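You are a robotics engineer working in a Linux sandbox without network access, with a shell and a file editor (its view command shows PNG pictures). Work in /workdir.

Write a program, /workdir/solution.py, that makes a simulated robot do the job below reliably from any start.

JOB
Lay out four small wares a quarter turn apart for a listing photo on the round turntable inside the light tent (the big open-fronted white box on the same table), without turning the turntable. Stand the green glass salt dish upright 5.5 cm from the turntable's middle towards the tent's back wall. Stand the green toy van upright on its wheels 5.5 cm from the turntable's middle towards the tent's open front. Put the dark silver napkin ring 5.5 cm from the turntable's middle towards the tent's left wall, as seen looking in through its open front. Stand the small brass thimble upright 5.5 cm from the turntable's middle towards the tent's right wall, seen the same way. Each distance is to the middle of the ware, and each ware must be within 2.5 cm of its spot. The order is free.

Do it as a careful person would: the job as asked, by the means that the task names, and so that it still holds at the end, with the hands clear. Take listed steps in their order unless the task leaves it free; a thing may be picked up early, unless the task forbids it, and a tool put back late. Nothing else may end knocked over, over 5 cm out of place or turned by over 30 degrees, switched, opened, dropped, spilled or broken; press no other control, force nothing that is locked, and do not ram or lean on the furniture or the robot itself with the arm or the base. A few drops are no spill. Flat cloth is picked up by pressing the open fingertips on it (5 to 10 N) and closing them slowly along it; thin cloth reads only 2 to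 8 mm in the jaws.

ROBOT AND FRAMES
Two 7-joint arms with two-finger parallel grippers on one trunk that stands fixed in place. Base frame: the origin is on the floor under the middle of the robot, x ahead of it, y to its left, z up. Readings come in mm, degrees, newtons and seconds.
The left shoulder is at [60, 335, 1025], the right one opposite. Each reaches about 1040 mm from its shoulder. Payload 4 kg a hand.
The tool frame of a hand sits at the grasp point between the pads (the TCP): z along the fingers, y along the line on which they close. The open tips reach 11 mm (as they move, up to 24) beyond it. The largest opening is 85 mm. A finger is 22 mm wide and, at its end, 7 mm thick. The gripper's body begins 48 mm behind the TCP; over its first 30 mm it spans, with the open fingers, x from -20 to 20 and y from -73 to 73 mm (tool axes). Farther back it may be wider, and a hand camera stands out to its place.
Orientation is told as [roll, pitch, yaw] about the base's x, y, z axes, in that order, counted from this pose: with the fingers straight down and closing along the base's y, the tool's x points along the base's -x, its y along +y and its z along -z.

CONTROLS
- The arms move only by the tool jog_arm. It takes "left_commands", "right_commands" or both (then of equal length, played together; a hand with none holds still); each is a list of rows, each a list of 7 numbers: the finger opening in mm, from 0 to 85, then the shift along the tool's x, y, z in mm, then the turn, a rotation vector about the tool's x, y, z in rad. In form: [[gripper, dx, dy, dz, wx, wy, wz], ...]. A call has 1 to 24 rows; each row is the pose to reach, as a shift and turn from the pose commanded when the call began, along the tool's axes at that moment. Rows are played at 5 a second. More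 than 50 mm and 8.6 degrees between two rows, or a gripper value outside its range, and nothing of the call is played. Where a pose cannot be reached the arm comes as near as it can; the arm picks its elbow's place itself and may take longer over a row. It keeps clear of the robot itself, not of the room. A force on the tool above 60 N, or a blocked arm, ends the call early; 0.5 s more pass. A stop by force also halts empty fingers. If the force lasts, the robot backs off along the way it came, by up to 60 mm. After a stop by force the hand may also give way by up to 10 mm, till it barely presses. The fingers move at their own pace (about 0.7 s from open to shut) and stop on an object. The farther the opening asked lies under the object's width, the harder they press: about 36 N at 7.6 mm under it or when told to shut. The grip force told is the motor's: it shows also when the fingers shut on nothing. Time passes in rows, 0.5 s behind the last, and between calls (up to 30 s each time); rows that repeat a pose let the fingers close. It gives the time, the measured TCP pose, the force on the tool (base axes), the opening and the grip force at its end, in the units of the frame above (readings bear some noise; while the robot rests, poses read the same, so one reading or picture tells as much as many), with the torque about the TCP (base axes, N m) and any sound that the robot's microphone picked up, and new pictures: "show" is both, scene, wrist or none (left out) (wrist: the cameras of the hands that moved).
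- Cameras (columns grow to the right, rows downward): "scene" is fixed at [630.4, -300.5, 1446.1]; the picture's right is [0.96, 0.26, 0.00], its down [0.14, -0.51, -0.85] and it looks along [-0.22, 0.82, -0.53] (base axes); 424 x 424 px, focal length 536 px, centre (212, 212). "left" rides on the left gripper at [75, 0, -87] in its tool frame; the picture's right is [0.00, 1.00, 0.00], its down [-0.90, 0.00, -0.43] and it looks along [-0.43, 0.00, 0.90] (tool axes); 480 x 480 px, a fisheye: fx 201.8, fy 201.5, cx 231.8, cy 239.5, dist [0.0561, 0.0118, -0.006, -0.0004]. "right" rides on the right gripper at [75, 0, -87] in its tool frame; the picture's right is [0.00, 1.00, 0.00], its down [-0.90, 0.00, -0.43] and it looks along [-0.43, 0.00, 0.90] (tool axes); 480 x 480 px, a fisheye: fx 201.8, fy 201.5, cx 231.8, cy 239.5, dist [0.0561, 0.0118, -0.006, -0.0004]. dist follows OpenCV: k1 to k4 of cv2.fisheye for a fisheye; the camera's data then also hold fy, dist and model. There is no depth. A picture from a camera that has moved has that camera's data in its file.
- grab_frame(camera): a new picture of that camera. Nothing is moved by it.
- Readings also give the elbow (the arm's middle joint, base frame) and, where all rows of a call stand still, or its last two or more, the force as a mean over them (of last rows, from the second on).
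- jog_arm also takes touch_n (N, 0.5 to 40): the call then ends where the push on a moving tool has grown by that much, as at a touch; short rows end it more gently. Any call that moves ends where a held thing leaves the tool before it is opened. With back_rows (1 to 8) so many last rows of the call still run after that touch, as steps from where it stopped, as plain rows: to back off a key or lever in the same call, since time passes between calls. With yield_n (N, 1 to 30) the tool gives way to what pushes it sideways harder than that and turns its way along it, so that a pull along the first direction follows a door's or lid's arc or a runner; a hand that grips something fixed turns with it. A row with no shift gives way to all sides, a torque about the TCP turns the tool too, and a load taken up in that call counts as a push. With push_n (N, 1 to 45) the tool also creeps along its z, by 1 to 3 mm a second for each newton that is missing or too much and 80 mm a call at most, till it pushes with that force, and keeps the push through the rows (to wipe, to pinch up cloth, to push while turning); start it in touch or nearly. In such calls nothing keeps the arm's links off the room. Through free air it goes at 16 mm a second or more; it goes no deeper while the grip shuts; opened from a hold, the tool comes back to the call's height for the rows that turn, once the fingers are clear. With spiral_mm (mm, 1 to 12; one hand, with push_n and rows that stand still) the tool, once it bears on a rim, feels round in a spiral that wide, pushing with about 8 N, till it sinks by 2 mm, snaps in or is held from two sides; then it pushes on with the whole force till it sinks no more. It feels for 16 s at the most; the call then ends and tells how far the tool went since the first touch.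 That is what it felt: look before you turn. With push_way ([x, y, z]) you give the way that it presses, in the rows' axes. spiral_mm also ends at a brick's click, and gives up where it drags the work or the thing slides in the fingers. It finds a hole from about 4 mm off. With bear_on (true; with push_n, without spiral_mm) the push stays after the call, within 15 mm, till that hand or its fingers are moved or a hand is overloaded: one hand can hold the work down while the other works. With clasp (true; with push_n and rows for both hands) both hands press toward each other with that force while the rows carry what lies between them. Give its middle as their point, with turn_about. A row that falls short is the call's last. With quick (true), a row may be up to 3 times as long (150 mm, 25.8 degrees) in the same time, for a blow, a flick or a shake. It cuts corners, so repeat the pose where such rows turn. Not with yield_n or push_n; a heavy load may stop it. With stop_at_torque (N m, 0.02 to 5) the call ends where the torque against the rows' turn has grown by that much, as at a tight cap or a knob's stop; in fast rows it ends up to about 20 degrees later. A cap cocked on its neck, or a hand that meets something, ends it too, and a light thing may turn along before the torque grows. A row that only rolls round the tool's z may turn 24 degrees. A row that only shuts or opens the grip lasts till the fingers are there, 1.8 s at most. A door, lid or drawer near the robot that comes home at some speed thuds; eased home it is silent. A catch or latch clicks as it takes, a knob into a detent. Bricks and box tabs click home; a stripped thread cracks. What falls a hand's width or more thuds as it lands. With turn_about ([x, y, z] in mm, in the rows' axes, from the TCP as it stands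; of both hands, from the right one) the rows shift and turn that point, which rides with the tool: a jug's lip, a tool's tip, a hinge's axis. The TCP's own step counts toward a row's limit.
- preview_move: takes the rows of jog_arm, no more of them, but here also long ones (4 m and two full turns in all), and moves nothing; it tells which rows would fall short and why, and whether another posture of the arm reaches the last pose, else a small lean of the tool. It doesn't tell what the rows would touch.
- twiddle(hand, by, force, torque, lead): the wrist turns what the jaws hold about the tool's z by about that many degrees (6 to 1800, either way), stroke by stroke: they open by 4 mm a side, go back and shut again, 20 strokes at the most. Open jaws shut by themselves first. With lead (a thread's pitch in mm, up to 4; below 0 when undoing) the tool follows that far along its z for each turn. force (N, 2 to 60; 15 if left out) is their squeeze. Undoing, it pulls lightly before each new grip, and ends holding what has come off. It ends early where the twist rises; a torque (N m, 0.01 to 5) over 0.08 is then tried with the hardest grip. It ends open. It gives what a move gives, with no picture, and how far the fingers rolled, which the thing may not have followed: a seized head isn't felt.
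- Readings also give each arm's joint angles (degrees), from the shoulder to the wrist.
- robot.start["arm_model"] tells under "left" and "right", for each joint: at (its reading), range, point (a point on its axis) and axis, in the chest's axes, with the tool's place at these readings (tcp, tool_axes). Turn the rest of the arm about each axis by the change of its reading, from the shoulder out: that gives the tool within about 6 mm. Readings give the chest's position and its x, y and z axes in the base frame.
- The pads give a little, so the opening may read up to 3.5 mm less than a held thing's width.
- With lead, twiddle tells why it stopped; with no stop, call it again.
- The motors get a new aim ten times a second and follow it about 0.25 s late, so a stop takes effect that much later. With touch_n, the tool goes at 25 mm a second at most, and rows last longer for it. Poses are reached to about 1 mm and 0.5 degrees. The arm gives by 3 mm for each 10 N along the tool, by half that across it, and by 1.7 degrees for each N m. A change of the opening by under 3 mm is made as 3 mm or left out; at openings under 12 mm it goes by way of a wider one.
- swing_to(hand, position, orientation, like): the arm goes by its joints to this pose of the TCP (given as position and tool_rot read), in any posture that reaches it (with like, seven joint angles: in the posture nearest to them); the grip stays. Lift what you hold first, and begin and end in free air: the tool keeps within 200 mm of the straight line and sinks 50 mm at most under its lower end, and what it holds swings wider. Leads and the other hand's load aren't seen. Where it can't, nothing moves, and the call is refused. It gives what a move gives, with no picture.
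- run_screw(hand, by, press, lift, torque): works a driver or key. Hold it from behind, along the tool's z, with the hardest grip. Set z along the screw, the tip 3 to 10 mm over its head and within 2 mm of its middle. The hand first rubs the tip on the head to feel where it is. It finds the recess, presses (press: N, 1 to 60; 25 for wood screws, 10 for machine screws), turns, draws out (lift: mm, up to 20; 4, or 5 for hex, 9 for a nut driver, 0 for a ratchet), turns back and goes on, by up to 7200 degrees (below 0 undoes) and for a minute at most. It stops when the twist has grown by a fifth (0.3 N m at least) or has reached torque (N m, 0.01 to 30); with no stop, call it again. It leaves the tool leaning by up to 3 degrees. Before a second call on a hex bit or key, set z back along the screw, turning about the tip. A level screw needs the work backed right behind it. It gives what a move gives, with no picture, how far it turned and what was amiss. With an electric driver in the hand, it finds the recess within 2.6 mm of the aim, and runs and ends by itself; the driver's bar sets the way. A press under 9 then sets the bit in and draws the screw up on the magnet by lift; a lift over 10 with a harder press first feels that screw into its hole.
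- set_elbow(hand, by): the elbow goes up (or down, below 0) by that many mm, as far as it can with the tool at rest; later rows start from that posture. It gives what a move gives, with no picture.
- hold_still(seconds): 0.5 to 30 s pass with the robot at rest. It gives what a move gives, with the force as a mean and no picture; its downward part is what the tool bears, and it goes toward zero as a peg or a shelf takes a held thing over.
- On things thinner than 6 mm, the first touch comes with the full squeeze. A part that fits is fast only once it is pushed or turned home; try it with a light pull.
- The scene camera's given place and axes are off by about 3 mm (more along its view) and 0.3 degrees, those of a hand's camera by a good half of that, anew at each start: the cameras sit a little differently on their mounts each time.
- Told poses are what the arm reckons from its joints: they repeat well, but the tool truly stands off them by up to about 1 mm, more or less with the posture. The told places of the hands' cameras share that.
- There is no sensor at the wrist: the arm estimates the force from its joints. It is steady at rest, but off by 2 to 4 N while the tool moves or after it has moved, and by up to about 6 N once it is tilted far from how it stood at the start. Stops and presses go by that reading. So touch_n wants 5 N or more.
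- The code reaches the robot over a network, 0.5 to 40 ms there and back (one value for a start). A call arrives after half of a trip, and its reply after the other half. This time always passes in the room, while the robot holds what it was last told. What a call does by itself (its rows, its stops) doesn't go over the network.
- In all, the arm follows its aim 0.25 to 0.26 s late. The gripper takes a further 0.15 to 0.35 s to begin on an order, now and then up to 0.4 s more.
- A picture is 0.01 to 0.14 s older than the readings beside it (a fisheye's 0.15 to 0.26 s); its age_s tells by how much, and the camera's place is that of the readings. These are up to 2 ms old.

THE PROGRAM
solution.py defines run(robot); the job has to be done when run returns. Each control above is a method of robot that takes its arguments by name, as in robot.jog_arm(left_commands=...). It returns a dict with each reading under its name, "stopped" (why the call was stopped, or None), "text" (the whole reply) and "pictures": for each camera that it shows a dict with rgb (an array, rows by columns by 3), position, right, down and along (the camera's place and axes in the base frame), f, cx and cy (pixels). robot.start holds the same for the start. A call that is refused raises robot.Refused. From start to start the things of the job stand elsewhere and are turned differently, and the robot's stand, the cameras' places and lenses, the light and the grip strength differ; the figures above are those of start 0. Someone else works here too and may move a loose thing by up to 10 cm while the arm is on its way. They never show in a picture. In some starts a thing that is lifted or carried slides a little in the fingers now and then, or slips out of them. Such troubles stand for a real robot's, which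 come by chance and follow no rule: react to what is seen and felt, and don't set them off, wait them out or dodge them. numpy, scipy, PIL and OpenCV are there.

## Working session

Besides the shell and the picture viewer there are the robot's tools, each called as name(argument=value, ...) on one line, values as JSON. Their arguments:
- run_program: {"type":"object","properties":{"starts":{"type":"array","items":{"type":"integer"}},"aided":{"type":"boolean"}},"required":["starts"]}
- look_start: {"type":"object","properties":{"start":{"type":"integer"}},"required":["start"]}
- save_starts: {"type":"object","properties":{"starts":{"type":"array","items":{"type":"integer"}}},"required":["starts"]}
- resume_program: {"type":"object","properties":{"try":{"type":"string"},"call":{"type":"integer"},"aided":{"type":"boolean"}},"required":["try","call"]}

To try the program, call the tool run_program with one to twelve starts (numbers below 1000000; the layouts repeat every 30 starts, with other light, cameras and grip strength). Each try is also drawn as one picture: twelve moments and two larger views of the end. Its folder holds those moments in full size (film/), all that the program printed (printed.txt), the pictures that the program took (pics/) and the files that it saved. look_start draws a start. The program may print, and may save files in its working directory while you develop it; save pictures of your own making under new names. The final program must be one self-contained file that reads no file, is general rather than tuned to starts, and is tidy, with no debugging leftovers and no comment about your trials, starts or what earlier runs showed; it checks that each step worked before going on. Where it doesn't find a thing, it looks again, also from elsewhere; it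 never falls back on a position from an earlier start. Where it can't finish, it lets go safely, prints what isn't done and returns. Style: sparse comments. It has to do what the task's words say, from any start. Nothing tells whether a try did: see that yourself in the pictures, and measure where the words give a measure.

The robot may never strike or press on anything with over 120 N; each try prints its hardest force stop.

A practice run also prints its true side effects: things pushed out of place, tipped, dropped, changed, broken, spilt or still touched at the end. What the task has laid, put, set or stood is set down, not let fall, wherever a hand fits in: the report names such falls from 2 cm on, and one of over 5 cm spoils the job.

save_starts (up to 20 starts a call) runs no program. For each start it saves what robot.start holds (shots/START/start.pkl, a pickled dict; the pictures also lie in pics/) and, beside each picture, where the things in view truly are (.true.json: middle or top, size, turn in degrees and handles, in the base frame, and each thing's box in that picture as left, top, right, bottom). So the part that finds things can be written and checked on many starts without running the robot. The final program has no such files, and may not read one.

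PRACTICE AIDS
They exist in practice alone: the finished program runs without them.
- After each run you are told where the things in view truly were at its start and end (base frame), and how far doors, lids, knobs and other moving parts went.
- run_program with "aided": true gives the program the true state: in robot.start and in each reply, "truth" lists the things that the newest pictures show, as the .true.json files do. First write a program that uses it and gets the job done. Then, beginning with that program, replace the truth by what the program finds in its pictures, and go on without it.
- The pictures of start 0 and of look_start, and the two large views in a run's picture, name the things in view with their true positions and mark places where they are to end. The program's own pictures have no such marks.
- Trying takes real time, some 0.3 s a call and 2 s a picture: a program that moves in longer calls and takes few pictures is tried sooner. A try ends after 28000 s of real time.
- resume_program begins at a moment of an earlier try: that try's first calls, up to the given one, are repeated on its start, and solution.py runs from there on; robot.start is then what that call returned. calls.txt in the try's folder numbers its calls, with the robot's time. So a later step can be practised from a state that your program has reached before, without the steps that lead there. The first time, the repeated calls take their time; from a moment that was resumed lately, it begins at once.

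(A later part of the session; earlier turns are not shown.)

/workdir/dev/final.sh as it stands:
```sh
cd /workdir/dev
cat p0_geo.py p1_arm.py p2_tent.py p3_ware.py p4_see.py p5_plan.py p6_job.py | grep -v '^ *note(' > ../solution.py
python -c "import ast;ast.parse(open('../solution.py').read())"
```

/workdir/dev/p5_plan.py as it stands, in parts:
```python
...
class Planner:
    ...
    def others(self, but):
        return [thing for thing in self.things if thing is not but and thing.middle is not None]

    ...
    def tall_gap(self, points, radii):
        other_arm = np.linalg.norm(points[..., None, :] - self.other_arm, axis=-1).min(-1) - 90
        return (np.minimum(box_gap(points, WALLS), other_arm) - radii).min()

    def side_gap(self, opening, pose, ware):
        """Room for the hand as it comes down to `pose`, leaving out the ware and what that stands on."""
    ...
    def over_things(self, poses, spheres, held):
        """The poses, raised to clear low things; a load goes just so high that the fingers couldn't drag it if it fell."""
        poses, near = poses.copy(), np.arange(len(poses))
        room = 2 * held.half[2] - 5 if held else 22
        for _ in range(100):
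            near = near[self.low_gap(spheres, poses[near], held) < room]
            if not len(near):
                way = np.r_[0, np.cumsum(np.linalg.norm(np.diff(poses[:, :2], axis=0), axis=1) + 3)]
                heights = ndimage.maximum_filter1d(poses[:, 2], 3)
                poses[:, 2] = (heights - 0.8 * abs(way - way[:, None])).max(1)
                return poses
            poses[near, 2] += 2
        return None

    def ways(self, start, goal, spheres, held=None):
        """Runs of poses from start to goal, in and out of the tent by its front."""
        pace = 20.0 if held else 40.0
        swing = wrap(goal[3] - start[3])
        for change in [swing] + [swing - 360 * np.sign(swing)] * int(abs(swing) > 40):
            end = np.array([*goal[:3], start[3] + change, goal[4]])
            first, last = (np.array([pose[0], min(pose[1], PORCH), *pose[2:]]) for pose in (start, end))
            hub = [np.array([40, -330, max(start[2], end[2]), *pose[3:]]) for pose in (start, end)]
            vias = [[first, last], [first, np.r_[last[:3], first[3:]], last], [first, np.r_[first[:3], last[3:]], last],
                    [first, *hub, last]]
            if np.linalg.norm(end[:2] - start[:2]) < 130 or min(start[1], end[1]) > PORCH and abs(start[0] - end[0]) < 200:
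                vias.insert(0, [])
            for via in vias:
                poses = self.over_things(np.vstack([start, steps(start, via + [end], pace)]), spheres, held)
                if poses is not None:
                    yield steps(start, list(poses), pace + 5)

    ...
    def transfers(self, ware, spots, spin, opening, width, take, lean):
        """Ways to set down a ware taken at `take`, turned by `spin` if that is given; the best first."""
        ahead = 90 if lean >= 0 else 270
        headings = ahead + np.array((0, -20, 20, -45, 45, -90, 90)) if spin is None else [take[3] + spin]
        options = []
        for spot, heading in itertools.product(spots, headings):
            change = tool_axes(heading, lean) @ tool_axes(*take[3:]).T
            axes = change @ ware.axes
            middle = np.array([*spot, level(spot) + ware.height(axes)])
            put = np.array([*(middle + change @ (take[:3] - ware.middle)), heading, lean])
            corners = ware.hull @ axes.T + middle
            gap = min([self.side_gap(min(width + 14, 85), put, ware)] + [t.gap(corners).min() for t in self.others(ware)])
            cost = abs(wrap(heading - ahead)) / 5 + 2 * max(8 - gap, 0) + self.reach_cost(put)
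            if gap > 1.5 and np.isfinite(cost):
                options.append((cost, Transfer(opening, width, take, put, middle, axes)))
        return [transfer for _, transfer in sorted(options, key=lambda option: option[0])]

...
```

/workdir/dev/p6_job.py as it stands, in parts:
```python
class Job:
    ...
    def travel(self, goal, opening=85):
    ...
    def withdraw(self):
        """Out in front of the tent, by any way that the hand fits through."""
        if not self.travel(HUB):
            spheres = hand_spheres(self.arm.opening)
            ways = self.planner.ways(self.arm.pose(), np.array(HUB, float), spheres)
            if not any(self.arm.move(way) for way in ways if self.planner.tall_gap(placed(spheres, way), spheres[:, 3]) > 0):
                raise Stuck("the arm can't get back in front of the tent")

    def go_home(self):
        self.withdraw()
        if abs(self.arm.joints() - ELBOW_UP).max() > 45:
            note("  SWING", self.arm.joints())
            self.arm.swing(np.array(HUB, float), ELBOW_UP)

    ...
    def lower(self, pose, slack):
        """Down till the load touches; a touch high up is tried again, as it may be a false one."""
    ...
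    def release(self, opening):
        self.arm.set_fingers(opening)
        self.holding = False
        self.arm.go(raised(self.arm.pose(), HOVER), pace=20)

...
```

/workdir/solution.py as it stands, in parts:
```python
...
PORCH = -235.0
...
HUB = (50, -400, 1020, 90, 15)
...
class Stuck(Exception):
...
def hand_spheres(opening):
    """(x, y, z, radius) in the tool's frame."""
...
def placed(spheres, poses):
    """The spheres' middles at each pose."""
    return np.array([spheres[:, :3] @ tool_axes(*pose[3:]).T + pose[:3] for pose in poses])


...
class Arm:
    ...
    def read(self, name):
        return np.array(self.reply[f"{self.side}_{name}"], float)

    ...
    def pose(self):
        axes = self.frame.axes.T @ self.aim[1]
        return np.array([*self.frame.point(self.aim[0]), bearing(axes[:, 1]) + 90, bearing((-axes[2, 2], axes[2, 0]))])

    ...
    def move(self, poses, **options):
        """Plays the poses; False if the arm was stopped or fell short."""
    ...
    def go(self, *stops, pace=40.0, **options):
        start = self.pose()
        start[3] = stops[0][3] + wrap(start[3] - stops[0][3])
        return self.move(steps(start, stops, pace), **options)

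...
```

```bash
cd /workdir/dev; python - <<'E'
def sub(f,a,b):
    s=open(f).read(); assert s.count(a)==1,(f,a); open(f,'w').write(s.replace(a,b))
sub('p5_plan.py','''"""The poses, raised to clear low things; a load goes just so high that the fingers couldn't drag it if it fell."""''',
 '''"""The poses, raised to clear low things; a load is kept low, so that it can't fall far."""''')
sub('p5_plan.py','''            if np.linalg.norm(end[:2] - start[:2]) < 130 or min(start[1], end[1]) > PORCH and abs(start[0] - end[0]) < 200:
''','''            both_inside = min(start[1], end[1]) > PORCH and abs(start[0] - end[0]) < 200
            if both_inside or np.linalg.norm(end[:2] - start[:2]) < 130:
''')
sub('p5_plan.py','''            gap = min([self.side_gap(min(width + 14, 85), put, ware)] + [t.gap(corners).min() for t in self.others(ware)])
''','''            gaps = [thing.gap(corners).min() for thing in self.others(ware)]
            gap = min([self.side_gap(min(width + 14, 85), put, ware), *gaps])
''')
sub('p6_job.py','''            ways = self.planner.ways(self.arm.pose(), np.array(HUB, float), spheres)
            if not any(self.arm.move(way) for way in ways if self.planner.tall_gap(placed(spheres, way), spheres[:, 3]) > 0):
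''','''            ways = self.planner.ways(self.arm.pose(), np.array(HUB, float), spheres)
            free = (way for way in ways if self.planner.tall_gap(placed(spheres, way), spheres[:, 3]) > 0)
            if not any(map(self.arm.move, free)):
''')
E
sh final.sh; cd ..; awk 'length>120 {print FNR": "length}' solution.py; sed -n '868,1125p' solution.py
```

```text
        self.yellow_dish = Ware("yellow dish", (0, 0), DISH, (-9, 7), [], 0, 0, ())
        self.frame = Frame()
        self.arms = {side: Arm(robot, side, self.frame) for side in ("left", "right")}
        self.arm = self.planner = None
        self.holding = False

    def find_tent(self):
        """From the first pictures, or from higher up if they don't show it."""
        pictures = list(self.robot.start["pictures"].values())
        for _ in range(3):
            views = [View(picture, Frame(), 85) for picture in pictures]
            tent, agreement = fit_tent(views, guess_tent(views))
            if agreement > 0.2:
                return tent
            for arm in self.arms.values():
                arm.go(arm.pose() + (-40, 0, 50, 0, 0))
            pictures += [self.picture(camera) for camera in ("left", "right", "scene")]
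        raise Stuck("the light tent was not found")

    def get_ready(self):
        tent = self.find_tent()
        self.frame.place(*tent)
        self.arm, idle = (self.arms[side] for side in (("left", "right") if tent[1] > 0 else ("right", "left")))
        if idle.pose()[0] > -200:
            idle.go(idle.pose() + (*self.frame.vector((-42, -280 * np.sign(tent[1]), 0)), 0, 0))
        self.planner = Planner(self.arm, self.wares + [self.yellow_dish], idle)
        for pose in SEARCH_POSES[:3]:
            if self.visit(pose):
                picture = self.picture(self.arm.side)
                tent, agreement = fit_tent([View(picture, Frame(), 85)], tent)
                if agreement > 0.6:
                    self.frame.place(*tent)
                    return View(picture, self.frame, 85)
        raise Stuck("the light tent was not seen clearly")

    def picture(self, camera):
        self.robot.hold_still(seconds=0.5)
        return self.robot.grab_frame(camera=camera)["pictures"][camera]

    def look(self):
        view = View(self.picture(self.arm.side), self.frame, min(self.arm.read("gripper_width"), 85))
        bystander = locate(self.yellow_dish, [view])
        if bystander:
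            self.yellow_dish.settle(bystander)
        return view

    def travel(self, goal, opening=85):
        spheres = np.vstack([hand_spheres(opening), hand_spheres(self.arm.opening)])
        way = self.planner.route(self.arm.joints(), self.arm.pose(), np.array(goal, float), spheres)
        if way is None:
            return False
        self.arm.opening = opening
        return self.arm.move(way[0])

    def withdraw(self):
        """Out in front of the tent, by any way that the hand fits through."""
        if not self.travel(HUB):
            spheres = hand_spheres(self.arm.opening)
            ways = self.planner.ways(self.arm.pose(), np.array(HUB, float), spheres)
            free = (way for way in ways if self.planner.tall_gap(placed(spheres, way), spheres[:, 3]) > 0)
            if not any(map(self.arm.move, free)):
                raise Stuck("the arm can't get back in front of the tent")

    def go_home(self):
        self.withdraw()
        if abs(self.arm.joints() - ELBOW_UP).max() > 45:
            self.arm.swing(np.array(HUB, float), ELBOW_UP)

    def visit(self, pose):
        if self.travel(pose):
            return True
        self.go_home()
        return self.travel(pose)

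    def survey(self, view):
        for thing in self.planner.things:
            thing.settle(locate(thing, [view]))

    def search(self, ware):
        for pose in itertools.islice(ware.search_poses, len(SEARCH_POSES)):
            if self.visit(pose) and ware.settle(locate(ware, [self.look()], any_posture=True)):
                ware.in_doubt = True
                return
        ware.turns_left -= 6

    def study(self, ware):
        """Looks from three sides to tell how the ware lies."""
        views, foot = [], np.array([*ware.middle[:2], level(ware.middle)])
        attitudes = [(90, 25), (90, 5), (45, 20), (135, 20), (270, 20)]
        offsets = [(-45, 0, 70), (-90, 100, 60), (-90, -100, 60), (-150, 0, 60), (-45, 50, 110), (-45, -50, 110)]
        for (heading, lean), offset in itertools.product(attitudes, offsets):
            pose = np.array([*(foot + turn(UP, heading) @ offset), heading, lean])
            if len(views) < 3 and np.isfinite(self.planner.reach_cost(pose)) and self.travel(pose):
                views.append(self.look())
        if not ware.settle(locate(ware, views, any_posture=True, near=ware.middle)):
            ware.in_doubt = ware.settle(locate(ware, views, any_posture=True))

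    def stays_put(self, ware, slack):
        """Looks at an upright ware again and notes where it is now."""
        middle, axes, view = ware.middle, ware.axes, self.look()
        if not ware.settle(locate(ware, [view], near=middle) or locate(ware, [view])):
            ware.middle, ware.axes, ware.in_doubt = middle, axes, True
            return False
        turned = 0 if ware.is_round else abs(wrap(bearing(axes[:, 0]) - bearing(ware.axes[:, 0]), 180))
        return np.linalg.norm(ware.middle - middle) < slack and turned < 2 * slack

    def approach(self, ware, transfer):
        """Comes down over the ware in stages; gives the transfer as it then stands, or None."""
        if not self.travel(raised(transfer.take, HOVER), transfer.opening):
            ware.failed_grips.append(transfer.take[3:])
            return None
        if not is_upright(ware.axes):
            return transfer
        if not (self.stays_put(ware, 8) and self.arm.go(raised(transfer.take, 30)) and self.stays_put(ware, 3)):
            return None
        newer = self.planner.plan(ware, [transfer.middle[:2]])
        if newer is None or np.linalg.norm(wrap(newer.take[3:] - transfer.take[3:])) > 12:
            ware.failed_grips.append(transfer.take[3:])
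            return None
        return newer

    def holds(self, transfer):
        arm = self.arm
        return arm.opening + 4 < arm.read("gripper_width") < transfer.width + 5 and arm.read("grip_force") > 5

    def take(self, ware, transfer):
        arm = self.arm
        arm.opening = transfer.opening
        arm.go(raised(transfer.take, 28))
        arm.go(transfer.take, pace=5, touch_n=8)
        if np.linalg.norm(arm.pose()[:3] - transfer.take[:3]) < 3:
            pose = is_upright(ware.axes) and locate(ware, [self.look()])
            if not pose or np.linalg.norm(pose[0][:2] - ware.middle[:2]) < 6:
                ware.laid = False
                arm.set_fingers(transfer.width - 12)
                if not is_upright(ware.axes) and arm.read("grip_force") < 5:
                    arm.set_fingers(transfer.width - 24)
                self.holding = self.holds(transfer)
        if not self.holding:
            ware.failed_grips.append(transfer.take[3:])
            self.release(transfer.opening)
        return self.holding

    def lower(self, pose, slack):
        """Down till the load touches; a touch high up is tried again, as it may be a false one."""
        arm = self.arm
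        for _ in range(2):
            if arm.go(pose, pace=2, touch_n=6):
                return
            if arm.pose()[2] < pose[2] + slack:
                return

    def release(self, opening):
        self.arm.set_fingers(opening)
        self.holding = False
        self.arm.go(raised(self.arm.pose(), HOVER), pace=20)

    def let_go(self):
        """Sets down what the hand holds right where it is."""
        pose = self.arm.pose()
        self.lower(raised(pose, TABLE + 15 - pose[2]), np.inf)
        self.release(self.arm.opening + 26)

    def bring(self, ware, transfer):
        arm, transfer = self.arm, self.approach(ware, transfer)
        if transfer is None:
            return
        ware.in_doubt = True
        if not self.take(ware, transfer):
            return
        way = self.planner.carry(arm.joints(), ware, transfer)
        if way is None:
            ware.failed_grips.append(transfer.take[3:])
            self.release(transfer.opening)
            return
        upright = is_upright(ware.axes)
        arrived = arm.move(way[0])
        if arrived and self.holds(transfer):
            self.lower(raised(transfer.put, 1 if upright else -5), 12)
        if not self.holds(transfer):
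            self.after_slip(ware, transfer)
        elif not arrived:
            self.let_go()
            ware.middle = arm.pose()[:3]
        else:
            self.release(transfer.width + 14)
            ware.settle((transfer.middle, transfer.axes))
            ware.laid, ware.in_doubt, ware.failed_grips = True, not upright, []
            if upright:
                self.stays_put(ware, 8)

    def after_slip(self, ware, transfer):
        """Gets clear, lets the ware come to rest, and looks for it and for what it may have hit."""
        below = self.arm.pose()[:3] + 15 * tool_axes(*self.arm.pose()[3:])[:, 2]
        ware.middle, ware.axes = np.array([*below[:2], level(below) + 12]), np.eye(3)
        self.release(transfer.width + 14)
        self.robot.hold_still(seconds=2)
        ware.settle(locate(ware, [self.look()], any_posture=True) or (ware.middle, ware.axes))
        for thing in self.wares:
            if thing.middle is not None and np.linalg.norm(thing.middle[:2] - below[:2]) < 60:
                thing.in_doubt = True
        ware.in_doubt = True

    def advance(self, pending):
        """One step of the work; a ware that can't be moved now, or is in the way, goes to the end of the queue."""
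        if self.arm.is_twisted():
            self.go_home()
        for ware in pending:
            if ware.middle is None or ware.in_doubt:
                ware.turns_left -= 0.5
                return self.search(ware) if ware.middle is None else self.study(ware)
        ware = pending[0]
        ware.turns_left -= 1
        transfer = self.planner.next_move(ware)
        if transfer is None:
            self.go_home()
            transfer = self.planner.next_move(ware)
        if transfer is None:
            ware.turns_left -= 3
            ware, transfer = self.planner.make_room(ware, self.wares) or (ware, None)
            self.wares.append(self.wares.pop(self.wares.index(ware)))
        if transfer is None:
            ware.in_doubt = True
        else:
            self.bring(ware, transfer)

    def check(self):
        views = [self.look() for pose in CHECK_POSES if self.visit(pose)]
        for ware in self.wares:
            if ware.is_done():
                pose = locate(ware, views, any_posture=True, near=ware.middle)
                ware.in_doubt = not (pose and ware.settle(pose) and ware.is_done())

    def pending(self):
        return [ware for ware in self.wares if not ware.is_done() and ware.turns_left > 0]

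    def do(self):
        self.survey(self.get_ready())
        while self.pending():
            self.advance(self.pending())
            if not self.pending():
                self.check()

    def finish(self):
        if self.holding:
            self.let_go()
        if self.planner is not None:
            self.withdraw()


def run(robot):
    job = Job(robot)
    for part in (job.do, job.finish):
        try:
            part()
        except (Stuck, robot.Refused) as trouble:
            print(f"Stopped: {trouble}")
    left = [ware.name for ware in job.wares if not ware.is_done()]
```

```bash
cd /workdir/dev; python - <<'E'
s=open('p6_job.py').read()
old=s[s.index('    def withdraw(self):'):s.index('    def go_home(self):')]
new='''    def withdraw(self):
        """Out in front of the tent, by any way that the hand fits through."""
        for attempt in range(3):
            if self.travel(HUB):
                return
            spheres = hand_spheres(self.arm.opening)
            ways = self.planner.ways(self.arm.pose(), np.array(HUB, float), spheres)
            free = [way for way in ways if self.planner.tall_gap(placed(spheres, way), spheres[:, 3]) > 0]
            if free and self.arm.move(free[attempt % len(free)]):
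                return
        raise Stuck("the arm can't get back in front of the tent")

'''
s=s.replace(old,new)
old=s[s.index('    def lower(self'):s.index('    def release(self')]
new='''    def lower(self, pose, slack):
        """Down till the load touches; a touch high up is tried again, as it may be a false one."""
        for _ in range(2):
            if self.arm.go(pose, pace=2, touch_n=6) or self.arm.pose()[2] < pose[2] + slack:
                return

'''
s=s.replace(old,new)
open('p6_job.py','w').write(s)
E
sh final.sh; cd ..; awk 'length>120 {print FNR": "length}' solution.py; md5sum solution.py; cp solution.py dev/final_v1.py; python -c "
import numpy as np
print(np.linspace(0,np.arange(6.),2)[1:-1].shape, np.linspace(0,np.arange(6.),3)[1:-1])"
```

```text
97a4ecd8139676f61a5a4cb05b49115d  solution.py
(0, 6) [[0.  0.5 1.  1.5 2.  2.5]]
```

run_program(starts=[3002,3005,3008,3011,3013,3017,3019,3022,3023,3024,3027,3029])

```text
start 3002: the program ran to its end; ended at 129 s after 92 calls; force stops 0; side effects: none; picture: runs/023_start3002/film.png
truly, at the start (base frame, mm): glass salt dish middle [343.0, 497.0, 814.0], turned -134.0 degrees; photo turntable top top [672.0, 643.0, 852.0], turned -45.0 degrees; silver napkin ring middle [382.0, 393.0, 812.0], turned 45.0 degrees; brass thimble middle [765.0, 231.0, 812.0], turned -154.0 degrees; toy van middle [536.0, 375.0, 817.0], turned -135.0 degrees; photo turntable middle [672.0, 643.0, 842.0], turned to -0.0 degrees (shut 0.0, open 180.0); tent light switch middle [432.0, 658.0, 836.0], turned to -7.0 degrees (shut -7.0, open 7.0)
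truly, at the end (base frame, mm): glass salt dish middle [711.0, 686.0, 866.0], turned 154.0 degrees; photo turntable top top [672.0, 643.0, 852.0], turned -45.0 degrees; silver napkin ring middle [634.0, 686.0, 864.0], turned 0.0 degrees; brass thimble middle [711.0, 608.0, 864.0], turned -111.0 degrees; toy van middle [632.0, 608.0, 869.0], turned -135.0 degrees; photo turntable middle [672.0, 643.0, 842.0], turned to 0.0 degrees (shut 0.0, open 180.0); turntable switch middle [686.0, 403.0, 836.0], turned to -7.0 degrees (shut -7.0, open 7.0); tent light switch middle [432.0, 658.0, 836.0], turned to -7.0 degrees (shut -7.0, open 7.0); light tent middle [665.0, 637.0, 1015.0], turned -45.0 degrees
truly, parts that move: photo turntable turns from 0 (shut) to 180 (open) degrees: -0 at the start, -0 to -0 on the way, 0 at the end; tent light switch turns from -7 (shut) to 7 (open) degrees: -7 at the start, -7 to -7 on the way, -7 at the end; turntable switch turns from -7 (shut) to 7 (open) degrees: -7 at the start, -7 to -7 on the way, -7 at the end; ultraviolet box lid turns from 0 (shut) to 100 (open) degrees: -0 at the start, -0 to -0 on the way, -0 at the end; ultraviolet box power switch turns from -7 (shut) to 7 (open) degrees: -7 at the start, -7 to -7 on the way, -7 at the end
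All four wares are on their spots.

start 3005: the program ran to its end; ended at 163 s after 117 calls; force stops 0; side effects: none; picture: runs/023_start3005/film.png
truly, at the start (base frame, mm): glass salt dish middle [346.0, 585.0, 814.0], turned -50.0 degrees; photo turntable top top [672.0, 643.0, 852.0], turned -45.0 degrees; silver napkin ring middle [371.0, 418.0, 812.0], turned -44.0 degrees; brass thimble middle [584.0, 380.0, 812.0], turned 23.0 degrees; toy van middle [524.0, 293.0, 817.0], turned -135.0 degrees; photo turntable middle [672.0, 643.0, 842.0], turned to -0.0 degrees (shut 0.0, open 180.0); tent light switch middle [432.0, 658.0, 836.0], turned to -7.0 degrees (shut -7.0, open 7.0); light tent middle [665.0, 637.0, 1015.0], turned -45.0 degrees; turntable switch middle [686.0, 403.0, 836.0], turned to -7.0 degrees (shut -7.0, open 7.0)
truly, at the end (base frame, mm): glass salt dish middle [708.0, 683.0, 866.0], turned -111.0 degrees; photo turntable top top [672.0, 643.0, 852.0], turned -46.0 degrees; silver napkin ring middle [630.0, 683.0, 864.0], turned -75.0 degrees; brass thimble middle [709.0, 606.0, 864.0], turned 23.0 degrees; toy van middle [631.0, 605.0, 869.0], turned -135.0 degrees; photo turntable middle [672.0, 643.0, 842.0], turned to -0.6 degrees (shut 0.0, open 180.0); turntable switch middle [686.0, 403.0, 836.0], turned to -7.0 degrees (shut -7.0, open 7.0); tent light switch middle [432.0, 658.0, 836.0], turned to -7.0 degrees (shut -7.0, open 7.0); light tent middle [665.0, 637.0, 1015.0], turned -45.0 degrees
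truly, parts that move: photo turntable turns from 0 (shut) to 180 (open) degrees: -0 at the start, -0.6 to -0 on the way, -0.6 at the end; tent light switch turns from -7 (shut) to 7 (open) degrees: -7 at the start, -7 to -7 on the way, -7 at the end; turntable switch turns from -7 (shut) to 7 (open) degrees: -7 at the start, -7 to -7 on the way, -7 at the end; ultraviolet box lid turns from 0 (shut) to 100 (open) degrees: -0 at the start, -0 to -0 on the way, -0 at the end; ultraviolet box power switch turns from -7 (shut) to 7 (open) degrees: -7 at the start, -7 to -7 on the way, -7 at the end
All four wares are on their spots.

start 3008: the program ran to its end; ended at 130 s after 92 calls; force stops 0; side effects: none; picture: runs/023_start3008/film.png
truly, at the start (base frame, mm): glass salt dish middle [428.0, 499.0, 814.0], turned 135.0 degrees; photo turntable top top [672.0, 643.0, 852.0], turned -45.0 degrees; silver napkin ring middle [380.0, 356.0, 812.0], turned -51.0 degrees; brass thimble middle [764.0, 260.0, 812.0], turned 60.0 degrees; toy van middle [581.0, 211.0, 817.0], turned -135.0 degrees; photo turntable middle [672.0, 643.0, 842.0], turned to -0.0 degrees (shut 0.0, open 180.0); tent light switch middle [432.0, 658.0, 836.0], turned to -7.0 degrees (shut -7.0, open 7.0); light tent middle [665.0, 637.0, 1015.0], turned -45.0 degrees; turntable switch middle [686.0, 403.0, 836.0], turned to -7.0 degrees (shut -7.0, open 7.0)
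truly, at the end (base frame, mm): glass salt dish middle [707.0, 683.0, 866.0], turned 133.0 degrees; photo turntable top top [672.0, 643.0, 852.0], turned -45.0 degrees; silver napkin ring middle [629.0, 683.0, 864.0], turned -97.0 degrees; brass thimble middle [707.0, 606.0, 864.0], turned 60.0 degrees; toy van middle [629.0, 605.0, 869.0], turned -134.0 degrees; photo turntable middle [672.0, 643.0, 842.0], turned to -0.0 degrees (shut 0.0, open 180.0); turntable switch middle [686.0, 403.0, 836.0], turned to -7.0 degrees (shut -7.0, open 7.0); tent light switch middle [432.0, 658.0, 836.0], turned to -7.0 degrees (shut -7.0, open 7.0); light tent middle [665.0, 637.0, 1015.0], turned -45.0 degrees
truly, parts that move: photo turntable turns from 0 (shut) to 180 (open) degrees: -0 at the start, -0 to -0 on the way, -0 at the end; tent light switch turns from -7 (shut) to 7 (open) degrees: -7 at the start, -7 to -7 on the way, -7 at the end; turntable switch turns from -7 (shut) to 7 (open) degrees: -7 at the start, -7 to -7 on the way, -7 at the end; ultraviolet box power switch turns from -7 (shut) to 7 (open) degrees: -7 at the start, -7 to -7 on the way, -7 at the end; ultraviolet box lid turns from 0 (shut) to 100 (open) degrees: -0 at the start, -0 to -0 on the way, -0 at the end
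All four wares are on their spots.

start 3011: the program ran to its end; ended at 126 s after 86 calls; force stops 0; side effects: none; picture: runs/023_start3011/film.png
truly, at the start (base frame, mm): glass salt dish middle [342.0, 468.0, 814.0], turned 46.0 degrees; photo turntable top top [672.0, 643.0, 852.0], turned -45.0 degrees; silver napkin ring middle [496.0, 453.0, 812.0], turned -135.0 degrees; brass thimble middle [743.0, 299.0, 812.0], turned 140.0 degrees; toy van middle [642.0, 320.0, 817.0], turned -135.0 degrees; photo turntable middle [672.0, 643.0, 842.0], turned to -0.0 degrees (shut 0.0, open 180.0); tent light switch middle [432.0, 658.0, 836.0], turned to -7.0 degrees (shut -7.0, open 7.0); light tent middle [665.0, 637.0, 1015.0], turned -45.0 degrees; turntable switch middle [686.0, 403.0, 836.0], turned to -7.0 degrees (shut -7.0, open 7.0)
truly, at the end (base frame, mm): glass salt dish middle [713.0, 685.0, 866.0], turned -26.0 degrees; photo turntable top top [672.0, 643.0, 852.0], turned -45.0 degrees; silver napkin ring middle [632.0, 683.0, 864.0], turned -135.0 degrees; brass thimble middle [710.0, 605.0, 864.0], turned 141.0 degrees; toy van middle [632.0, 604.0, 869.0], turned -135.0 degrees; photo turntable middle [672.0, 643.0, 842.0], turned to 0.0 degrees (shut 0.0, open 180.0); turntable switch middle [686.0, 403.0, 836.0], turned to -7.0 degrees (shut -7.0, open 7.0); tent light switch middle [432.0, 658.0, 836.0], turned to -7.0 degrees (shut -7.0, open 7.0); light tent middle [665.0, 637.0, 1015.0], turned -45.0 degrees
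truly, parts that move: photo turntable turns from 0 (shut) to 180 (open) degrees: -0 at the start, -0 to -0 on the way, 0 at the end; tent light switch turns from -7 (shut) to 7 (open) degrees: -7 at the start, -7 to -7 on the way, -7 at the end; turntable switch turns from -7 (shut) to 7 (open) degrees: -7 at the start, -7 to -7 on the way, -7 at the end; ultraviolet box power switch turns from -7 (shut) to 7 (open) degrees: -7 at the start, -7 to -7 on the way, -7 at the end; ultraviolet box lid turns from 0 (shut) to 100 (open) degrees: -0 at the start, -0 to -0 on the way, -0 at the end
All four wares are on their spots.

start 3013: the program ran to its end; ended at 124 s after 86 calls; force stops 0; side effects: none; picture: runs/023_start3013/film.png
truly, at the start (base frame, mm): glass salt dish middle [395.0, 506.0, 814.0], turned -135.0 degrees; photo turntable top top [672.0, 643.0, 852.0], turned -45.0 degrees; silver napkin ring middle [474.0, 368.0, 812.0], turned -131.0 degrees; brass thimble middle [555.0, 226.0, 812.0], turned 41.0 degrees; toy van middle [479.0, 290.0, 817.0], turned -135.0 degrees; photo turntable middle [672.0, 643.0, 842.0], turned to -0.0 degrees (shut 0.0, open 180.0); tent light switch middle [432.0, 658.0, 836.0], turned to -7.0 degrees (shut -7.0, open 7.0)
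truly, at the end (base frame, mm): glass salt dish middle [711.0, 681.0, 866.0], turned -180.0 degrees; photo turntable top top [672.0, 643.0, 852.0], turned -45.0 degrees; silver napkin ring middle [633.0, 682.0, 864.0], turned -175.0 degrees; brass thimble middle [711.0, 605.0, 864.0], turned 41.0 degrees; toy van middle [634.0, 604.0, 869.0], turned -135.0 degrees; photo turntable middle [672.0, 643.0, 842.0], turned to 0.0 degrees (shut 0.0, open 180.0); turntable switch middle [686.0, 403.0, 836.0], turned to -7.0 degrees (shut -7.0, open 7.0); tent light switch middle [432.0, 658.0, 836.0], turned to -7.0 degrees (shut -7.0, open 7.0); light tent middle [665.0, 637.0, 1015.0], turned -45.0 degrees
truly, parts that move: photo turntable turns from 0 (shut) to 180 (open) degrees: -0 at the start, -0 to -0 on the way, 0 at the end; tent light switch turns from -7 (shut) to 7 (open) degrees: -7 at the start, -7 to -7 on the way, -7 at the end; turntable switch turns from -7 (shut) to 7 (open) degrees: -7 at the start, -7 to -7 on the way, -7 at the end; ultraviolet box power switch turns from -7 (shut) to 7 (open) degrees: -7 at the start, -7 to -7 on the way, -7 at the end; ultraviolet box lid turns from 0 (shut) to 100 (open) degrees: -0 at the start, -0 to -0 on the way, -0 at the end
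All four wares are on their spots.

start 3017: the program ran to its end; ended at 191 s after 148 calls; force stops 0; side effects: none; picture: runs/023_start3017/film.png
truly, at the start (base frame, mm): glass salt dish middle [641.0, -482.0, 814.0], turned 46.0 degrees; photo turntable top top [714.0, -742.0, 852.0], turned -135.0 degrees; silver napkin ring middle [467.0, -516.0, 812.0], turned -50.0 degrees; brass thimble middle [450.0, -848.0, 812.0], turned -15.0 degrees; toy van middle [339.0, -610.0, 817.0], turned 135.0 degrees; photo turntable middle [714.0, -742.0, 842.0], turned to -0.0 degrees (shut 0.0, open 180.0); microwave power dial middle [716.0, 88.0, 1046.0], turned to 180.0 degrees (shut 0.0, open 180.0); microwave timer dial middle [716.0, 88.0, 949.0], turned to -0.0 degrees (shut 0.0, open 300.0); microwave door middle [573.0, 270.0, 993.0], turned to 0.0 degrees (shut 0.0, open 100.0); turntable switch middle [474.0, -757.0, 836.0], turned to -7.0 degrees (shut -7.0, open 7.0); tent light switch middle [728.0, -502.0, 836.0], turned to -7.0 degrees (shut -7.0, open 7.0)
truly, at the end (base frame, mm): glass salt dish middle [756.0, -781.0, 866.0], turned 47.0 degrees; photo turntable top top [714.0, -742.0, 852.0], turned -135.0 degrees; silver napkin ring middle [755.0, -702.0, 864.0], turned -56.0 degrees; brass thimble middle [678.0, -781.0, 864.0], turned -44.0 degrees; toy van middle [677.0, -703.0, 869.0], turned 135.0 degrees; photo turntable middle [714.0, -742.0, 842.0], turned to 0.3 degrees (shut 0.0, open 180.0); microwave power dial middle [716.0, 88.0, 1046.0], turned to 180.0 degrees (shut 0.0, open 180.0); turntable switch middle [474.0, -757.0, 836.0], turned to -7.0 degrees (shut -7.0, open 7.0); microwave timer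 dial middle [716.0, 88.0, 949.0], turned to -0.0 degrees (shut 0.0, open 300.0); microwave door middle [573.0, 270.0, 993.0], turned to 0.0 degrees (shut 0.0, open 100.0); tent light switch middle [728.0, -502.0, 836.0], turned to -7.0 degrees (shut -7.0, open 7.0); light tent middle [708.0, -736.0, 1015.0], turned -135.0 degrees
truly, parts that move: photo turntable turns from 0 (shut) to 180 (open) degrees: -0 at the start, -0 to 0.3 on the way, 0.3 at the end; microwave power dial turns from 0 (shut) to 180 (open) degrees: 180 at the start, 180 to 180 on the way, 180 at the end; microwave timer dial turns from 0 (shut) to 300 (open) degrees: -0 at the start, -0 to -0 on the way, -0 at the end; microwave door turns from 0 (shut) to 100 (open) degrees: 0 at the start, 0 to 0 on the way, 0 at the end; turntable switch turns from -7 (shut) to 7 (open) degrees: -7 at the start, -7 to -7 on the way, -7 at the end; tent light switch turns from -7 (shut) to 7 (open) degrees: -7 at the start, -7 to -7 on the way, -7 at the end; ultraviolet box power switch turns from -7 (shut) to 7 (open) degrees: -7 at the start, -7 to -7 on the way, -7 at the end; ultraviolet box lid turns from 0 (shut) to 100 (open) degrees: -0 at the start, -0 to -0 on the way, -0 at the end
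All four wares are on their spots.

start 3019: the program ran to its end; ended at 132 s after 93 calls; force stops 0; side effects: none; picture: runs/023_start3019/film.png
truly, at the start (base frame, mm): glass salt dish middle [298.0, 554.0, 814.0], turned -49.0 degrees; photo turntable top top [636.0, 608.0, 852.0], turned -45.0 degrees; silver napkin ring middle [409.0, 305.0, 812.0], turned 135.0 degrees; brass thimble middle [569.0, 132.0, 812.0], turned -38.0 degrees; toy van middle [485.0, 190.0, 817.0], turned -135.0 degrees; photo turntable middle [636.0, 608.0, 842.0], turned to -0.0 degrees (shut 0.0, open 180.0); tent light switch middle [396.0, 622.0, 836.0], turned to -7.0 degrees (shut -7.0, open 7.0); light tent middle [630.0, 602.0, 1015.0], turned -45.0 degrees; turntable switch middle [651.0, 368.0, 836.0], turned to -7.0 degrees (shut -7.0, open 7.0)
truly, at the end (base frame, mm): glass salt dish middle [674.0, 647.0, 866.0], turned -115.0 degrees; photo turntable top top [636.0, 608.0, 852.0], turned -45.0 degrees; silver napkin ring middle [598.0, 648.0, 864.0], turned 105.0 degrees; brass thimble middle [676.0, 570.0, 864.0], turned -29.0 degrees; toy van middle [597.0, 570.0, 869.0], turned -135.0 degrees; photo turntable middle [636.0, 608.0, 842.0], turned to -0.1 degrees (shut 0.0, open 180.0); turntable switch middle [651.0, 368.0, 836.0], turned to -7.0 degrees (shut -7.0, open 7.0); tent light switch middle [396.0, 622.0, 836.0], turned to -7.0 degrees (shut -7.0, open 7.0); light tent middle [630.0, 602.0, 1015.0], turned -45.0 degrees
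truly, parts that move: photo turntable turns from 0 (shut) to 180 (open) degrees: -0 at the start, -0.1 to -0 on the way, -0.1 at the end; tent light switch turns from -7 (shut) to 7 (open) degrees: -7 at the start, -7 to -7 on the way, -7 at the end; turntable switch turns from -7 (shut) to 7 (open) degrees: -7 at the start, -7 to -7 on the way, -7 at the end; ultraviolet box power switch turns from -7 (shut) to 7 (open) degrees: -7 at the start, -7 to -7 on the way, -7 at the end; ultraviolet box lid turns from 0 (shut) to 100 (open) degrees: -0 at the start, -0 to -0 on the way, -0 at the end
All four wares are on their spots.

start 3022: the program ran to its end; ended at 163 s after 93 calls; force stops 0; side effects: none; picture: runs/023_start3022/film.png
truly, at the start (base frame, mm): glass salt dish middle [336.0, 562.0, 814.0], turned -48.0 degrees; photo turntable top top [672.0, 643.0, 852.0], turned -45.0 degrees; silver napkin ring middle [472.0, 404.0, 812.0], turned -48.0 degrees; brass thimble middle [522.0, 264.0, 812.0], turned -98.0 degrees; toy van middle [554.0, 198.0, 817.0], turned -135.0 degrees; photo turntable middle [672.0, 643.0, 842.0], turned to -0.0 degrees (shut 0.0, open 180.0); tent light switch middle [432.0, 658.0, 836.0], turned to -7.0 degrees (shut -7.0, open 7.0); light tent middle [665.0, 637.0, 1015.0], turned -45.0 degrees
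truly, at the end (base frame, mm): glass salt dish middle [709.0, 685.0, 866.0], turned -111.0 degrees; photo turntable top top [672.0, 643.0, 852.0], turned -45.0 degrees; silver napkin ring middle [630.0, 685.0, 864.0], turned -49.0 degrees; brass thimble middle [708.0, 606.0, 864.0], turned -83.0 degrees; toy van middle [630.0, 607.0, 869.0], turned -135.0 degrees; photo turntable middle [672.0, 643.0, 842.0], turned to 0.0 degrees (shut 0.0, open 180.0); turntable switch middle [686.0, 403.0, 836.0], turned to -7.0 degrees (shut -7.0, open 7.0); tent light switch middle [432.0, 658.0, 836.0], turned to -7.0 degrees (shut -7.0, open 7.0); light tent middle [665.0, 637.0, 1015.0], turned -45.0 degrees
truly, parts that move: photo turntable turns from 0 (shut) to 180 (open) degrees: -0 at the start, -0 to -0 on the way, 0 at the end; tent light switch turns from -7 (shut) to 7 (open) degrees: -7 at the start, -7 to -7 on the way, -7 at the end; turntable switch turns from -7 (shut) to 7 (open) degrees: -7 at the start, -7 to -7 on the way, -7 at the end; ultraviolet box lid turns from 0 (shut) to 100 (open) degrees: -0 at the start, -0 to -0 on the way, -0 at the end; ultraviolet box power switch turns from -7 (shut) to 7 (open) degrees: -7 at the start, -7 to -7 on the way, -7 at the end
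All four wares are on their spots.

start 3023: the program ran to its end; ended at 177 s after 130 calls; force stops 0; side effects: none; picture: runs/023_start3023/film.png
truly, at the start (base frame, mm): glass salt dish middle [360.0, 515.0, 814.0], turned -137.0 degrees; photo turntable top top [636.0, 608.0, 852.0], turned -45.0 degrees; silver napkin ring middle [470.0, 407.0, 812.0], turned 41.0 degrees; brass thimble middle [716.0, 170.0, 812.0], turned 36.0 degrees; toy van middle [453.0, 236.0, 817.0], turned -135.0 degrees; photo turntable middle [636.0, 608.0, 842.0], turned to -0.0 degrees (shut 0.0, open 180.0); tent light switch middle [396.0, 622.0, 836.0], turned to -7.0 degrees (shut -7.0, open 7.0); light tent middle [630.0, 602.0, 1015.0], turned -45.0 degrees; turntable switch middle [651.0, 368.0, 836.0], turned to -7.0 degrees (shut -7.0, open 7.0)
truly, at the end (base frame, mm): glass salt dish middle [677.0, 647.0, 866.0], turned 160.0 degrees; photo turntable top top [636.0, 608.0, 852.0], turned -45.0 degrees; silver napkin ring middle [599.0, 647.0, 864.0], turned 40.0 degrees; brass thimble middle [677.0, 568.0, 864.0], turned -69.0 degrees; toy van middle [598.0, 569.0, 869.0], turned -135.0 degrees; photo turntable middle [636.0, 608.0, 842.0], turned to -0.0 degrees (shut 0.0, open 180.0); turntable switch middle [651.0, 368.0, 836.0], turned to -7.0 degrees (shut -7.0, open 7.0); tent light switch middle [396.0, 622.0, 836.0], turned to -7.0 degrees (shut -7.0, open 7.0); light tent middle [630.0, 602.0, 1015.0], turned -45.0 degrees
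truly, parts that move: photo turntable turns from 0 (shut) to 180 (open) degrees: -0 at the start, -0 to -0 on the way, -0 at the end; tent light switch turns from -7 (shut) to 7 (open) degrees: -7 at the start, -7 to -7 on the way, -7 at the end; turntable switch turns from -7 (shut) to 7 (open) degrees: -7 at the start, -7 to -7 on the way, -7 at the end; ultraviolet box lid turns from 0 (shut) to 100 (open) degrees: -0 at the start, -0 to -0 on the way, -0 at the end; ultraviolet box power switch turns from -7 (shut) to 7 (open) degrees: -7 at the start, -7 to -7 on the way, -7 at the end
All four wares are on their spots.

start 3024: the program ran to its end; ended at 210 s after 163 calls; force stops 0; side effects: none; picture: runs/023_start3024/film.png
truly, at the start (base frame, mm): glass salt dish middle [506.0, -364.0, 814.0], turned 135.0 degrees; photo turntable top top [643.0, -672.0, 852.0], turned -135.0 degrees; silver napkin ring middle [363.0, -443.0, 812.0], turned -51.0 degrees; brass thimble middle [410.0, -489.0, 812.0], turned -118.0 degrees; toy van middle [243.0, -511.0, 817.0], turned 135.0 degrees; photo turntable middle [643.0, -672.0, 842.0], turned to -0.0 degrees (shut 0.0, open 180.0); microwave power dial middle [645.0, 159.0, 1046.0], turned to 180.0 degrees (shut 0.0, open 180.0); microwave timer dial middle [645.0, 159.0, 949.0], turned to -0.0 degrees (shut 0.0, open 300.0); turntable switch middle [403.0, -686.0, 836.0], turned to -7.0 degrees (shut -7.0, open 7.0); tent light switch middle [658.0, -432.0, 836.0], turned to -7.0 degrees (shut -7.0, open 7.0); light tent middle [637.0, -665.0, 1015.0], turned -135.0 degrees; microwave door middle [502.0, 341.0, 993.0], turned to 0.0 degrees (shut 0.0, open 100.0)
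truly, at the end (base frame, mm): glass salt dish middle [683.0, -713.0, 866.0], turned 135.0 degrees; photo turntable top top [643.0, -672.0, 852.0], turned -135.0 degrees; silver napkin ring middle [684.0, -636.0, 864.0], turned 21.0 degrees; brass thimble middle [606.0, -713.0, 864.0], turned -77.0 degrees; toy van middle [606.0, -635.0, 869.0], turned -45.0 degrees; photo turntable middle [643.0, -672.0, 842.0], turned to 0.0 degrees (shut 0.0, open 180.0); turntable switch middle [403.0, -686.0, 836.0], turned to -7.0 degrees (shut -7.0, open 7.0); tent light switch middle [658.0, -432.0, 836.0], turned to -7.0 degrees (shut -7.0, open 7.0); microwave door middle [502.0, 341.0, 993.0], turned to 0.0 degrees (shut 0.0, open 100.0); light tent middle [637.0, -665.0, 1015.0], turned -135.0 degrees
truly, parts that move: photo turntable turns from 0 (shut) to 180 (open) degrees: -0 at the start, -0 to -0 on the way, 0 at the end; microwave power dial turns from 0 (shut) to 180 (open) degrees: 180 at the start, 180 to 180 on the way, 180 at the end; microwave timer dial turns from 0 (shut) to 300 (open) degrees: -0 at the start, -0 to -0 on the way, -0 at the end; turntable switch turns from -7 (shut) to 7 (open) degrees: -7 at the start, -7 to -7 on the way, -7 at the end; tent light switch turns from -7 (shut) to 7 (open) degrees: -7 at the start, -7 to -7 on the way, -7 at the end; microwave door turns from 0 (shut) to 100 (open) degrees: 0 at the start, 0 to 0 on the way, 0 at the end; ultraviolet box power switch turns from -7 (shut) to 7 (open) degrees: -7 at the start, -7 to -7 on the way, -7 at the end
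All four wares are on their spots.

start 3027: the program ran to its end; ended at 119 s after 83 calls; force stops 0; side effects: none; picture: runs/023_start3027/film.png
truly, at the start (base frame, mm): glass salt dish middle [457.0, -370.0, 814.0], turned -46.0 degrees; photo turntable top top [643.0, -743.0, 852.0], turned -135.0 degrees; silver napkin ring middle [444.0, -556.0, 812.0], turned -48.0 degrees; brass thimble middle [406.0, -624.0, 812.0], turned 48.0 degrees; toy van middle [303.0, -645.0, 817.0], turned 135.0 degrees; photo turntable middle [643.0, -743.0, 842.0], turned to -0.0 degrees (shut 0.0, open 180.0); microwave power dial middle [645.0, 88.0, 1046.0], turned to 180.0 degrees (shut 0.0, open 180.0); microwave timer dial middle [645.0, 88.0, 949.0], turned to -0.0 degrees (shut 0.0, open 300.0); microwave door middle [502.0, 270.0, 993.0], turned to 0.0 degrees (shut 0.0, open 100.0); turntable switch middle [403.0, -757.0, 836.0], turned to -7.0 degrees (shut -7.0, open 7.0); tent light switch middle [658.0, -502.0, 836.0], turned to -7.0 degrees (shut -7.0, open 7.0); light tent middle [637.0, -736.0, 1015.0], turned -135.0 degrees
truly, at the end (base frame, mm): glass salt dish middle [684.0, -778.0, 866.0], turned -30.0 degrees; photo turntable top top [643.0, -743.0, 852.0], turned -135.0 degrees; silver napkin ring middle [683.0, -700.0, 864.0], turned -48.0 degrees; brass thimble middle [607.0, -778.0, 864.0], turned 49.0 degrees; toy van middle [606.0, -700.0, 869.0], turned 135.0 degrees; photo turntable middle [643.0, -743.0, 842.0], turned to 0.0 degrees (shut 0.0, open 180.0); microwave power dial middle [645.0, 88.0, 1046.0], turned to 180.0 degrees (shut 0.0, open 180.0); microwave timer dial middle [645.0, 88.0, 949.0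], turned to -0.0 degrees (shut 0.0, open 300.0); turntable switch middle [403.0, -757.0, 836.0], turned to -7.0 degrees (shut -7.0, open 7.0); microwave door middle [502.0, 270.0, 993.0], turned to 0.0 degrees (shut 0.0, open 100.0); tent light switch middle [658.0, -502.0, 836.0], turned to -7.0 degrees (shut -7.0, open 7.0); light tent middle [637.0, -736.0, 1015.0], turned -135.0 degrees
truly, parts that move: photo turntable turns from 0 (shut) to 180 (open) degrees: -0 at the start, -0 to -0 on the way, 0 at the end; microwave power dial turns from 0 (shut) to 180 (open) degrees: 180 at the start, 180 to 180 on the way, 180 at the end; microwave timer dial turns from 0 (shut) to 300 (open) degrees: -0 at the start, -0 to -0 on the way, -0 at the end; microwave door turns from 0 (shut) to 100 (open) degrees: 0 at the start, 0 to 0 on the way, 0 at the end; turntable switch turns from -7 (shut) to 7 (open) degrees: -7 at the start, -7 to -7 on the way, -7 at the end; tent light switch turns from -7 (shut) to 7 (open) degrees: -7 at the start, -7 to -7 on the way, -7 at the end; ultraviolet box power switch turns from -7 (shut) to 7 (open) degrees: -7 at the start, -7 to -7 on the way, -7 at the end
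All four wares are on their spots.

start 3029: the program ran to its end; ended at 129 s after 90 calls; force stops 0; side effects: none; picture: runs/023_start3029/film.png
truly, at the start (base frame, mm): glass salt dish middle [577.0, -382.0, 814.0], turned 46.0 degrees; photo turntable top top [608.0, -707.0, 852.0], turned -135.0 degrees; silver napkin ring middle [400.0, -461.0, 812.0], turned -133.0 degrees; brass thimble middle [143.0, -574.0, 812.0], turned -24.0 degrees; toy van middle [312.0, -619.0, 817.0], turned 135.0 degrees; photo turntable middle [608.0, -707.0, 842.0], turned to -0.0 degrees (shut 0.0, open 180.0); tent light switch middle [622.0, -467.0, 836.0], turned to -7.0 degrees (shut -7.0, open 7.0); microwave timer dial middle [610.0, 124.0, 949.0], turned to -0.0 degrees (shut 0.0, open 300.0); turntable switch middle [368.0, -722.0, 836.0], turned to -7.0 degrees (shut -7.0, open 7.0); light tent middle [602.0, -701.0, 1015.0], turned -135.0 degrees; microwave door middle [467.0, 306.0, 993.0], turned to 0.0 degrees (shut 0.0, open 100.0)
truly, at the end (base frame, mm): glass salt dish middle [647.0, -743.0, 866.0], turned 47.0 degrees; photo turntable top top [608.0, -707.0, 852.0], turned -136.0 degrees; silver napkin ring middle [647.0, -664.0, 864.0], turned -88.0 degrees; brass thimble middle [570.0, -743.0, 864.0], turned -75.0 degrees; toy van middle [570.0, -665.0, 869.0], turned 135.0 degrees; photo turntable middle [608.0, -707.0, 842.0], turned to -0.8 degrees (shut 0.0, open 180.0); microwave timer dial middle [610.0, 124.0, 949.0], turned to -0.0 degrees (shut 0.0, open 300.0); turntable switch middle [368.0, -722.0, 836.0], turned to -7.0 degrees (shut -7.0, open 7.0); tent light switch middle [622.0, -467.0, 836.0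], turned to -7.0 degrees (shut -7.0, open 7.0); microwave door middle [467.0, 306.0, 993.0], turned to 0.0 degrees (shut 0.0, open 100.0); light tent middle [602.0, -701.0, 1015.0], turned -135.0 degrees
truly, parts that move: photo turntable turns from 0 (shut) to 180 (open) degrees: -0 at the start, -1.2 to -0 on the way, -0.8 at the end; tent light switch turns from -7 (shut) to 7 (open) degrees: -7 at the start, -7 to -7 on the way, -7 at the end; microwave timer dial turns from 0 (shut) to 300 (open) degrees: -0 at the start, -0 to -0 on the way, -0 at the end; turntable switch turns from -7 (shut) to 7 (open) degrees: -7 at the start, -7 to -7 on the way, -7 at the end; microwave door turns from 0 (shut) to 100 (open) degrees: 0 at the start, 0 to 0 on the way, 0 at the end; ultraviolet box power switch turns from -7 (shut) to 7 (open) degrees: -7 at the start, -7 to -7 on the way, -7 at the end
All four wares are on their spots.
```

```bash
cd /workdir; md5sum solution.py runs/023_start3002/solution.py; python - <<'E'
import numpy as np
R={3002:((672,643,-45),(711,686),(634,686),(711,608),(632,608)),
3005:((672,643,-45),(708,683),(630,683),(709,606),(631,605)),
3008:((672,643,-45),(707,683),(629,683),(707,606),(629,605)),
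3011:((672,643,-45),(713,685),(632,683),(710,605),(632,604)),
3013:((672,643,-45),(711,681),(633,682),(711,605),(634,604)),
3017:((714,-742,-135),(756,-781),(755,-702),(678,-781),(677,-703)),
3019:((636,608,-45),(674,647),(598,648),(676,570),(597,570)),
3022:((672,643,-45),(709,685),(630,685),(708,606),(630,607)),
3023:((636,608,-45),(677,647),(599,647),(677,568),(598,569)),
3024:((643,-672,-135),(683,-713),(684,-636),(606,-713),(606,-635)),
3027:((643,-743,-135),(684,-778),(683,-700),(607,-778),(606,-700)),
3029:((608,-707,-135),(647,-743),(647,-664),(570,-743),(570,-665))}
for k,(t,*w) in R.items():
    a=np.radians(t[2]); M=np.array([[np.cos(a),-np.sin(a)],[np.sin(a),np.cos(a)]])
    p=(np.array(w)-t[:2])@M
    print(k,np.linalg.norm(p-[(0,55),(-55,0),(55,0),(0,-55)],axis=1).round(1))
E
for d in runs/023_*; do echo $(basename $d) calls $(wc -l < $d/calls.txt) pics $(ls $d/pics | grep -c png) long_holds $(awk '$4=="hold_still" && p=="hold_still"{n++} {p=$4} END{print n+0}' $d/calls.txt) swings $(grep -c swing $d/calls.txt); done; ls runs/023_start3024; head -3 runs/023_start3024/calls.txt
```

```text
97a4ecd8139676f61a5a4cb05b49115d  solution.py
97a4ecd8139676f61a5a4cb05b49115d  runs/023_start3002/solution.py
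3002 [4.1 4.2 3.9 4. ]
3005 [3.1 3.3 2.7 2.3]
3008 [4.  4.3 4.3 4.2]
3011 [3.8 1.6 1.3 1.1]
3013 [0.9 0.2 0.9 0.9]
3017 [3.1 2.4 2.9 1.9]
3019 [0.9 1.4 1.4 0.9]
3022 [3.6 4.4 3.5 4.2]
3023 [2.1 1.9 2.4 0.9]
3024 [2.4 3.6 2.8 2.7]
3027 [4.4 4.3 4.8 4.5]
3029 [2.9 4.1 3.  3.2]
023_start3002 calls 92 pics 25 long_holds 0 swings 0
023_start3005 calls 117 pics 32 long_holds 1 swings 0
023_start3008 calls 92 pics 25 long_holds 0 swings 0
023_start3011 calls 86 pics 23 long_holds 0 swings 0
023_start3013 calls 86 pics 23 long_holds 0 swings 0
023_start3017 calls 148 pics 42 long_holds 1 swings 0
023_start3019 calls 93 pics 25 long_holds 0 swings 0
023_start3022 calls 93 pics 25 long_holds 0 swings 0
023_start3023 calls 130 pics 34 long_holds 1 swings 0
023_start3024 calls 163 pics 44 long_holds 3 swings 0
023_start3027 calls 83 pics 23 long_holds 0 swings 0
023_start3029 calls 90 pics 25 long_holds 0 swings 0
calls.txt
film
film.png
pics
printed.txt
solution.py
1 6.7 s jog_arm
2 7.7 s hold_still
3 7.7 s grab_frame
```

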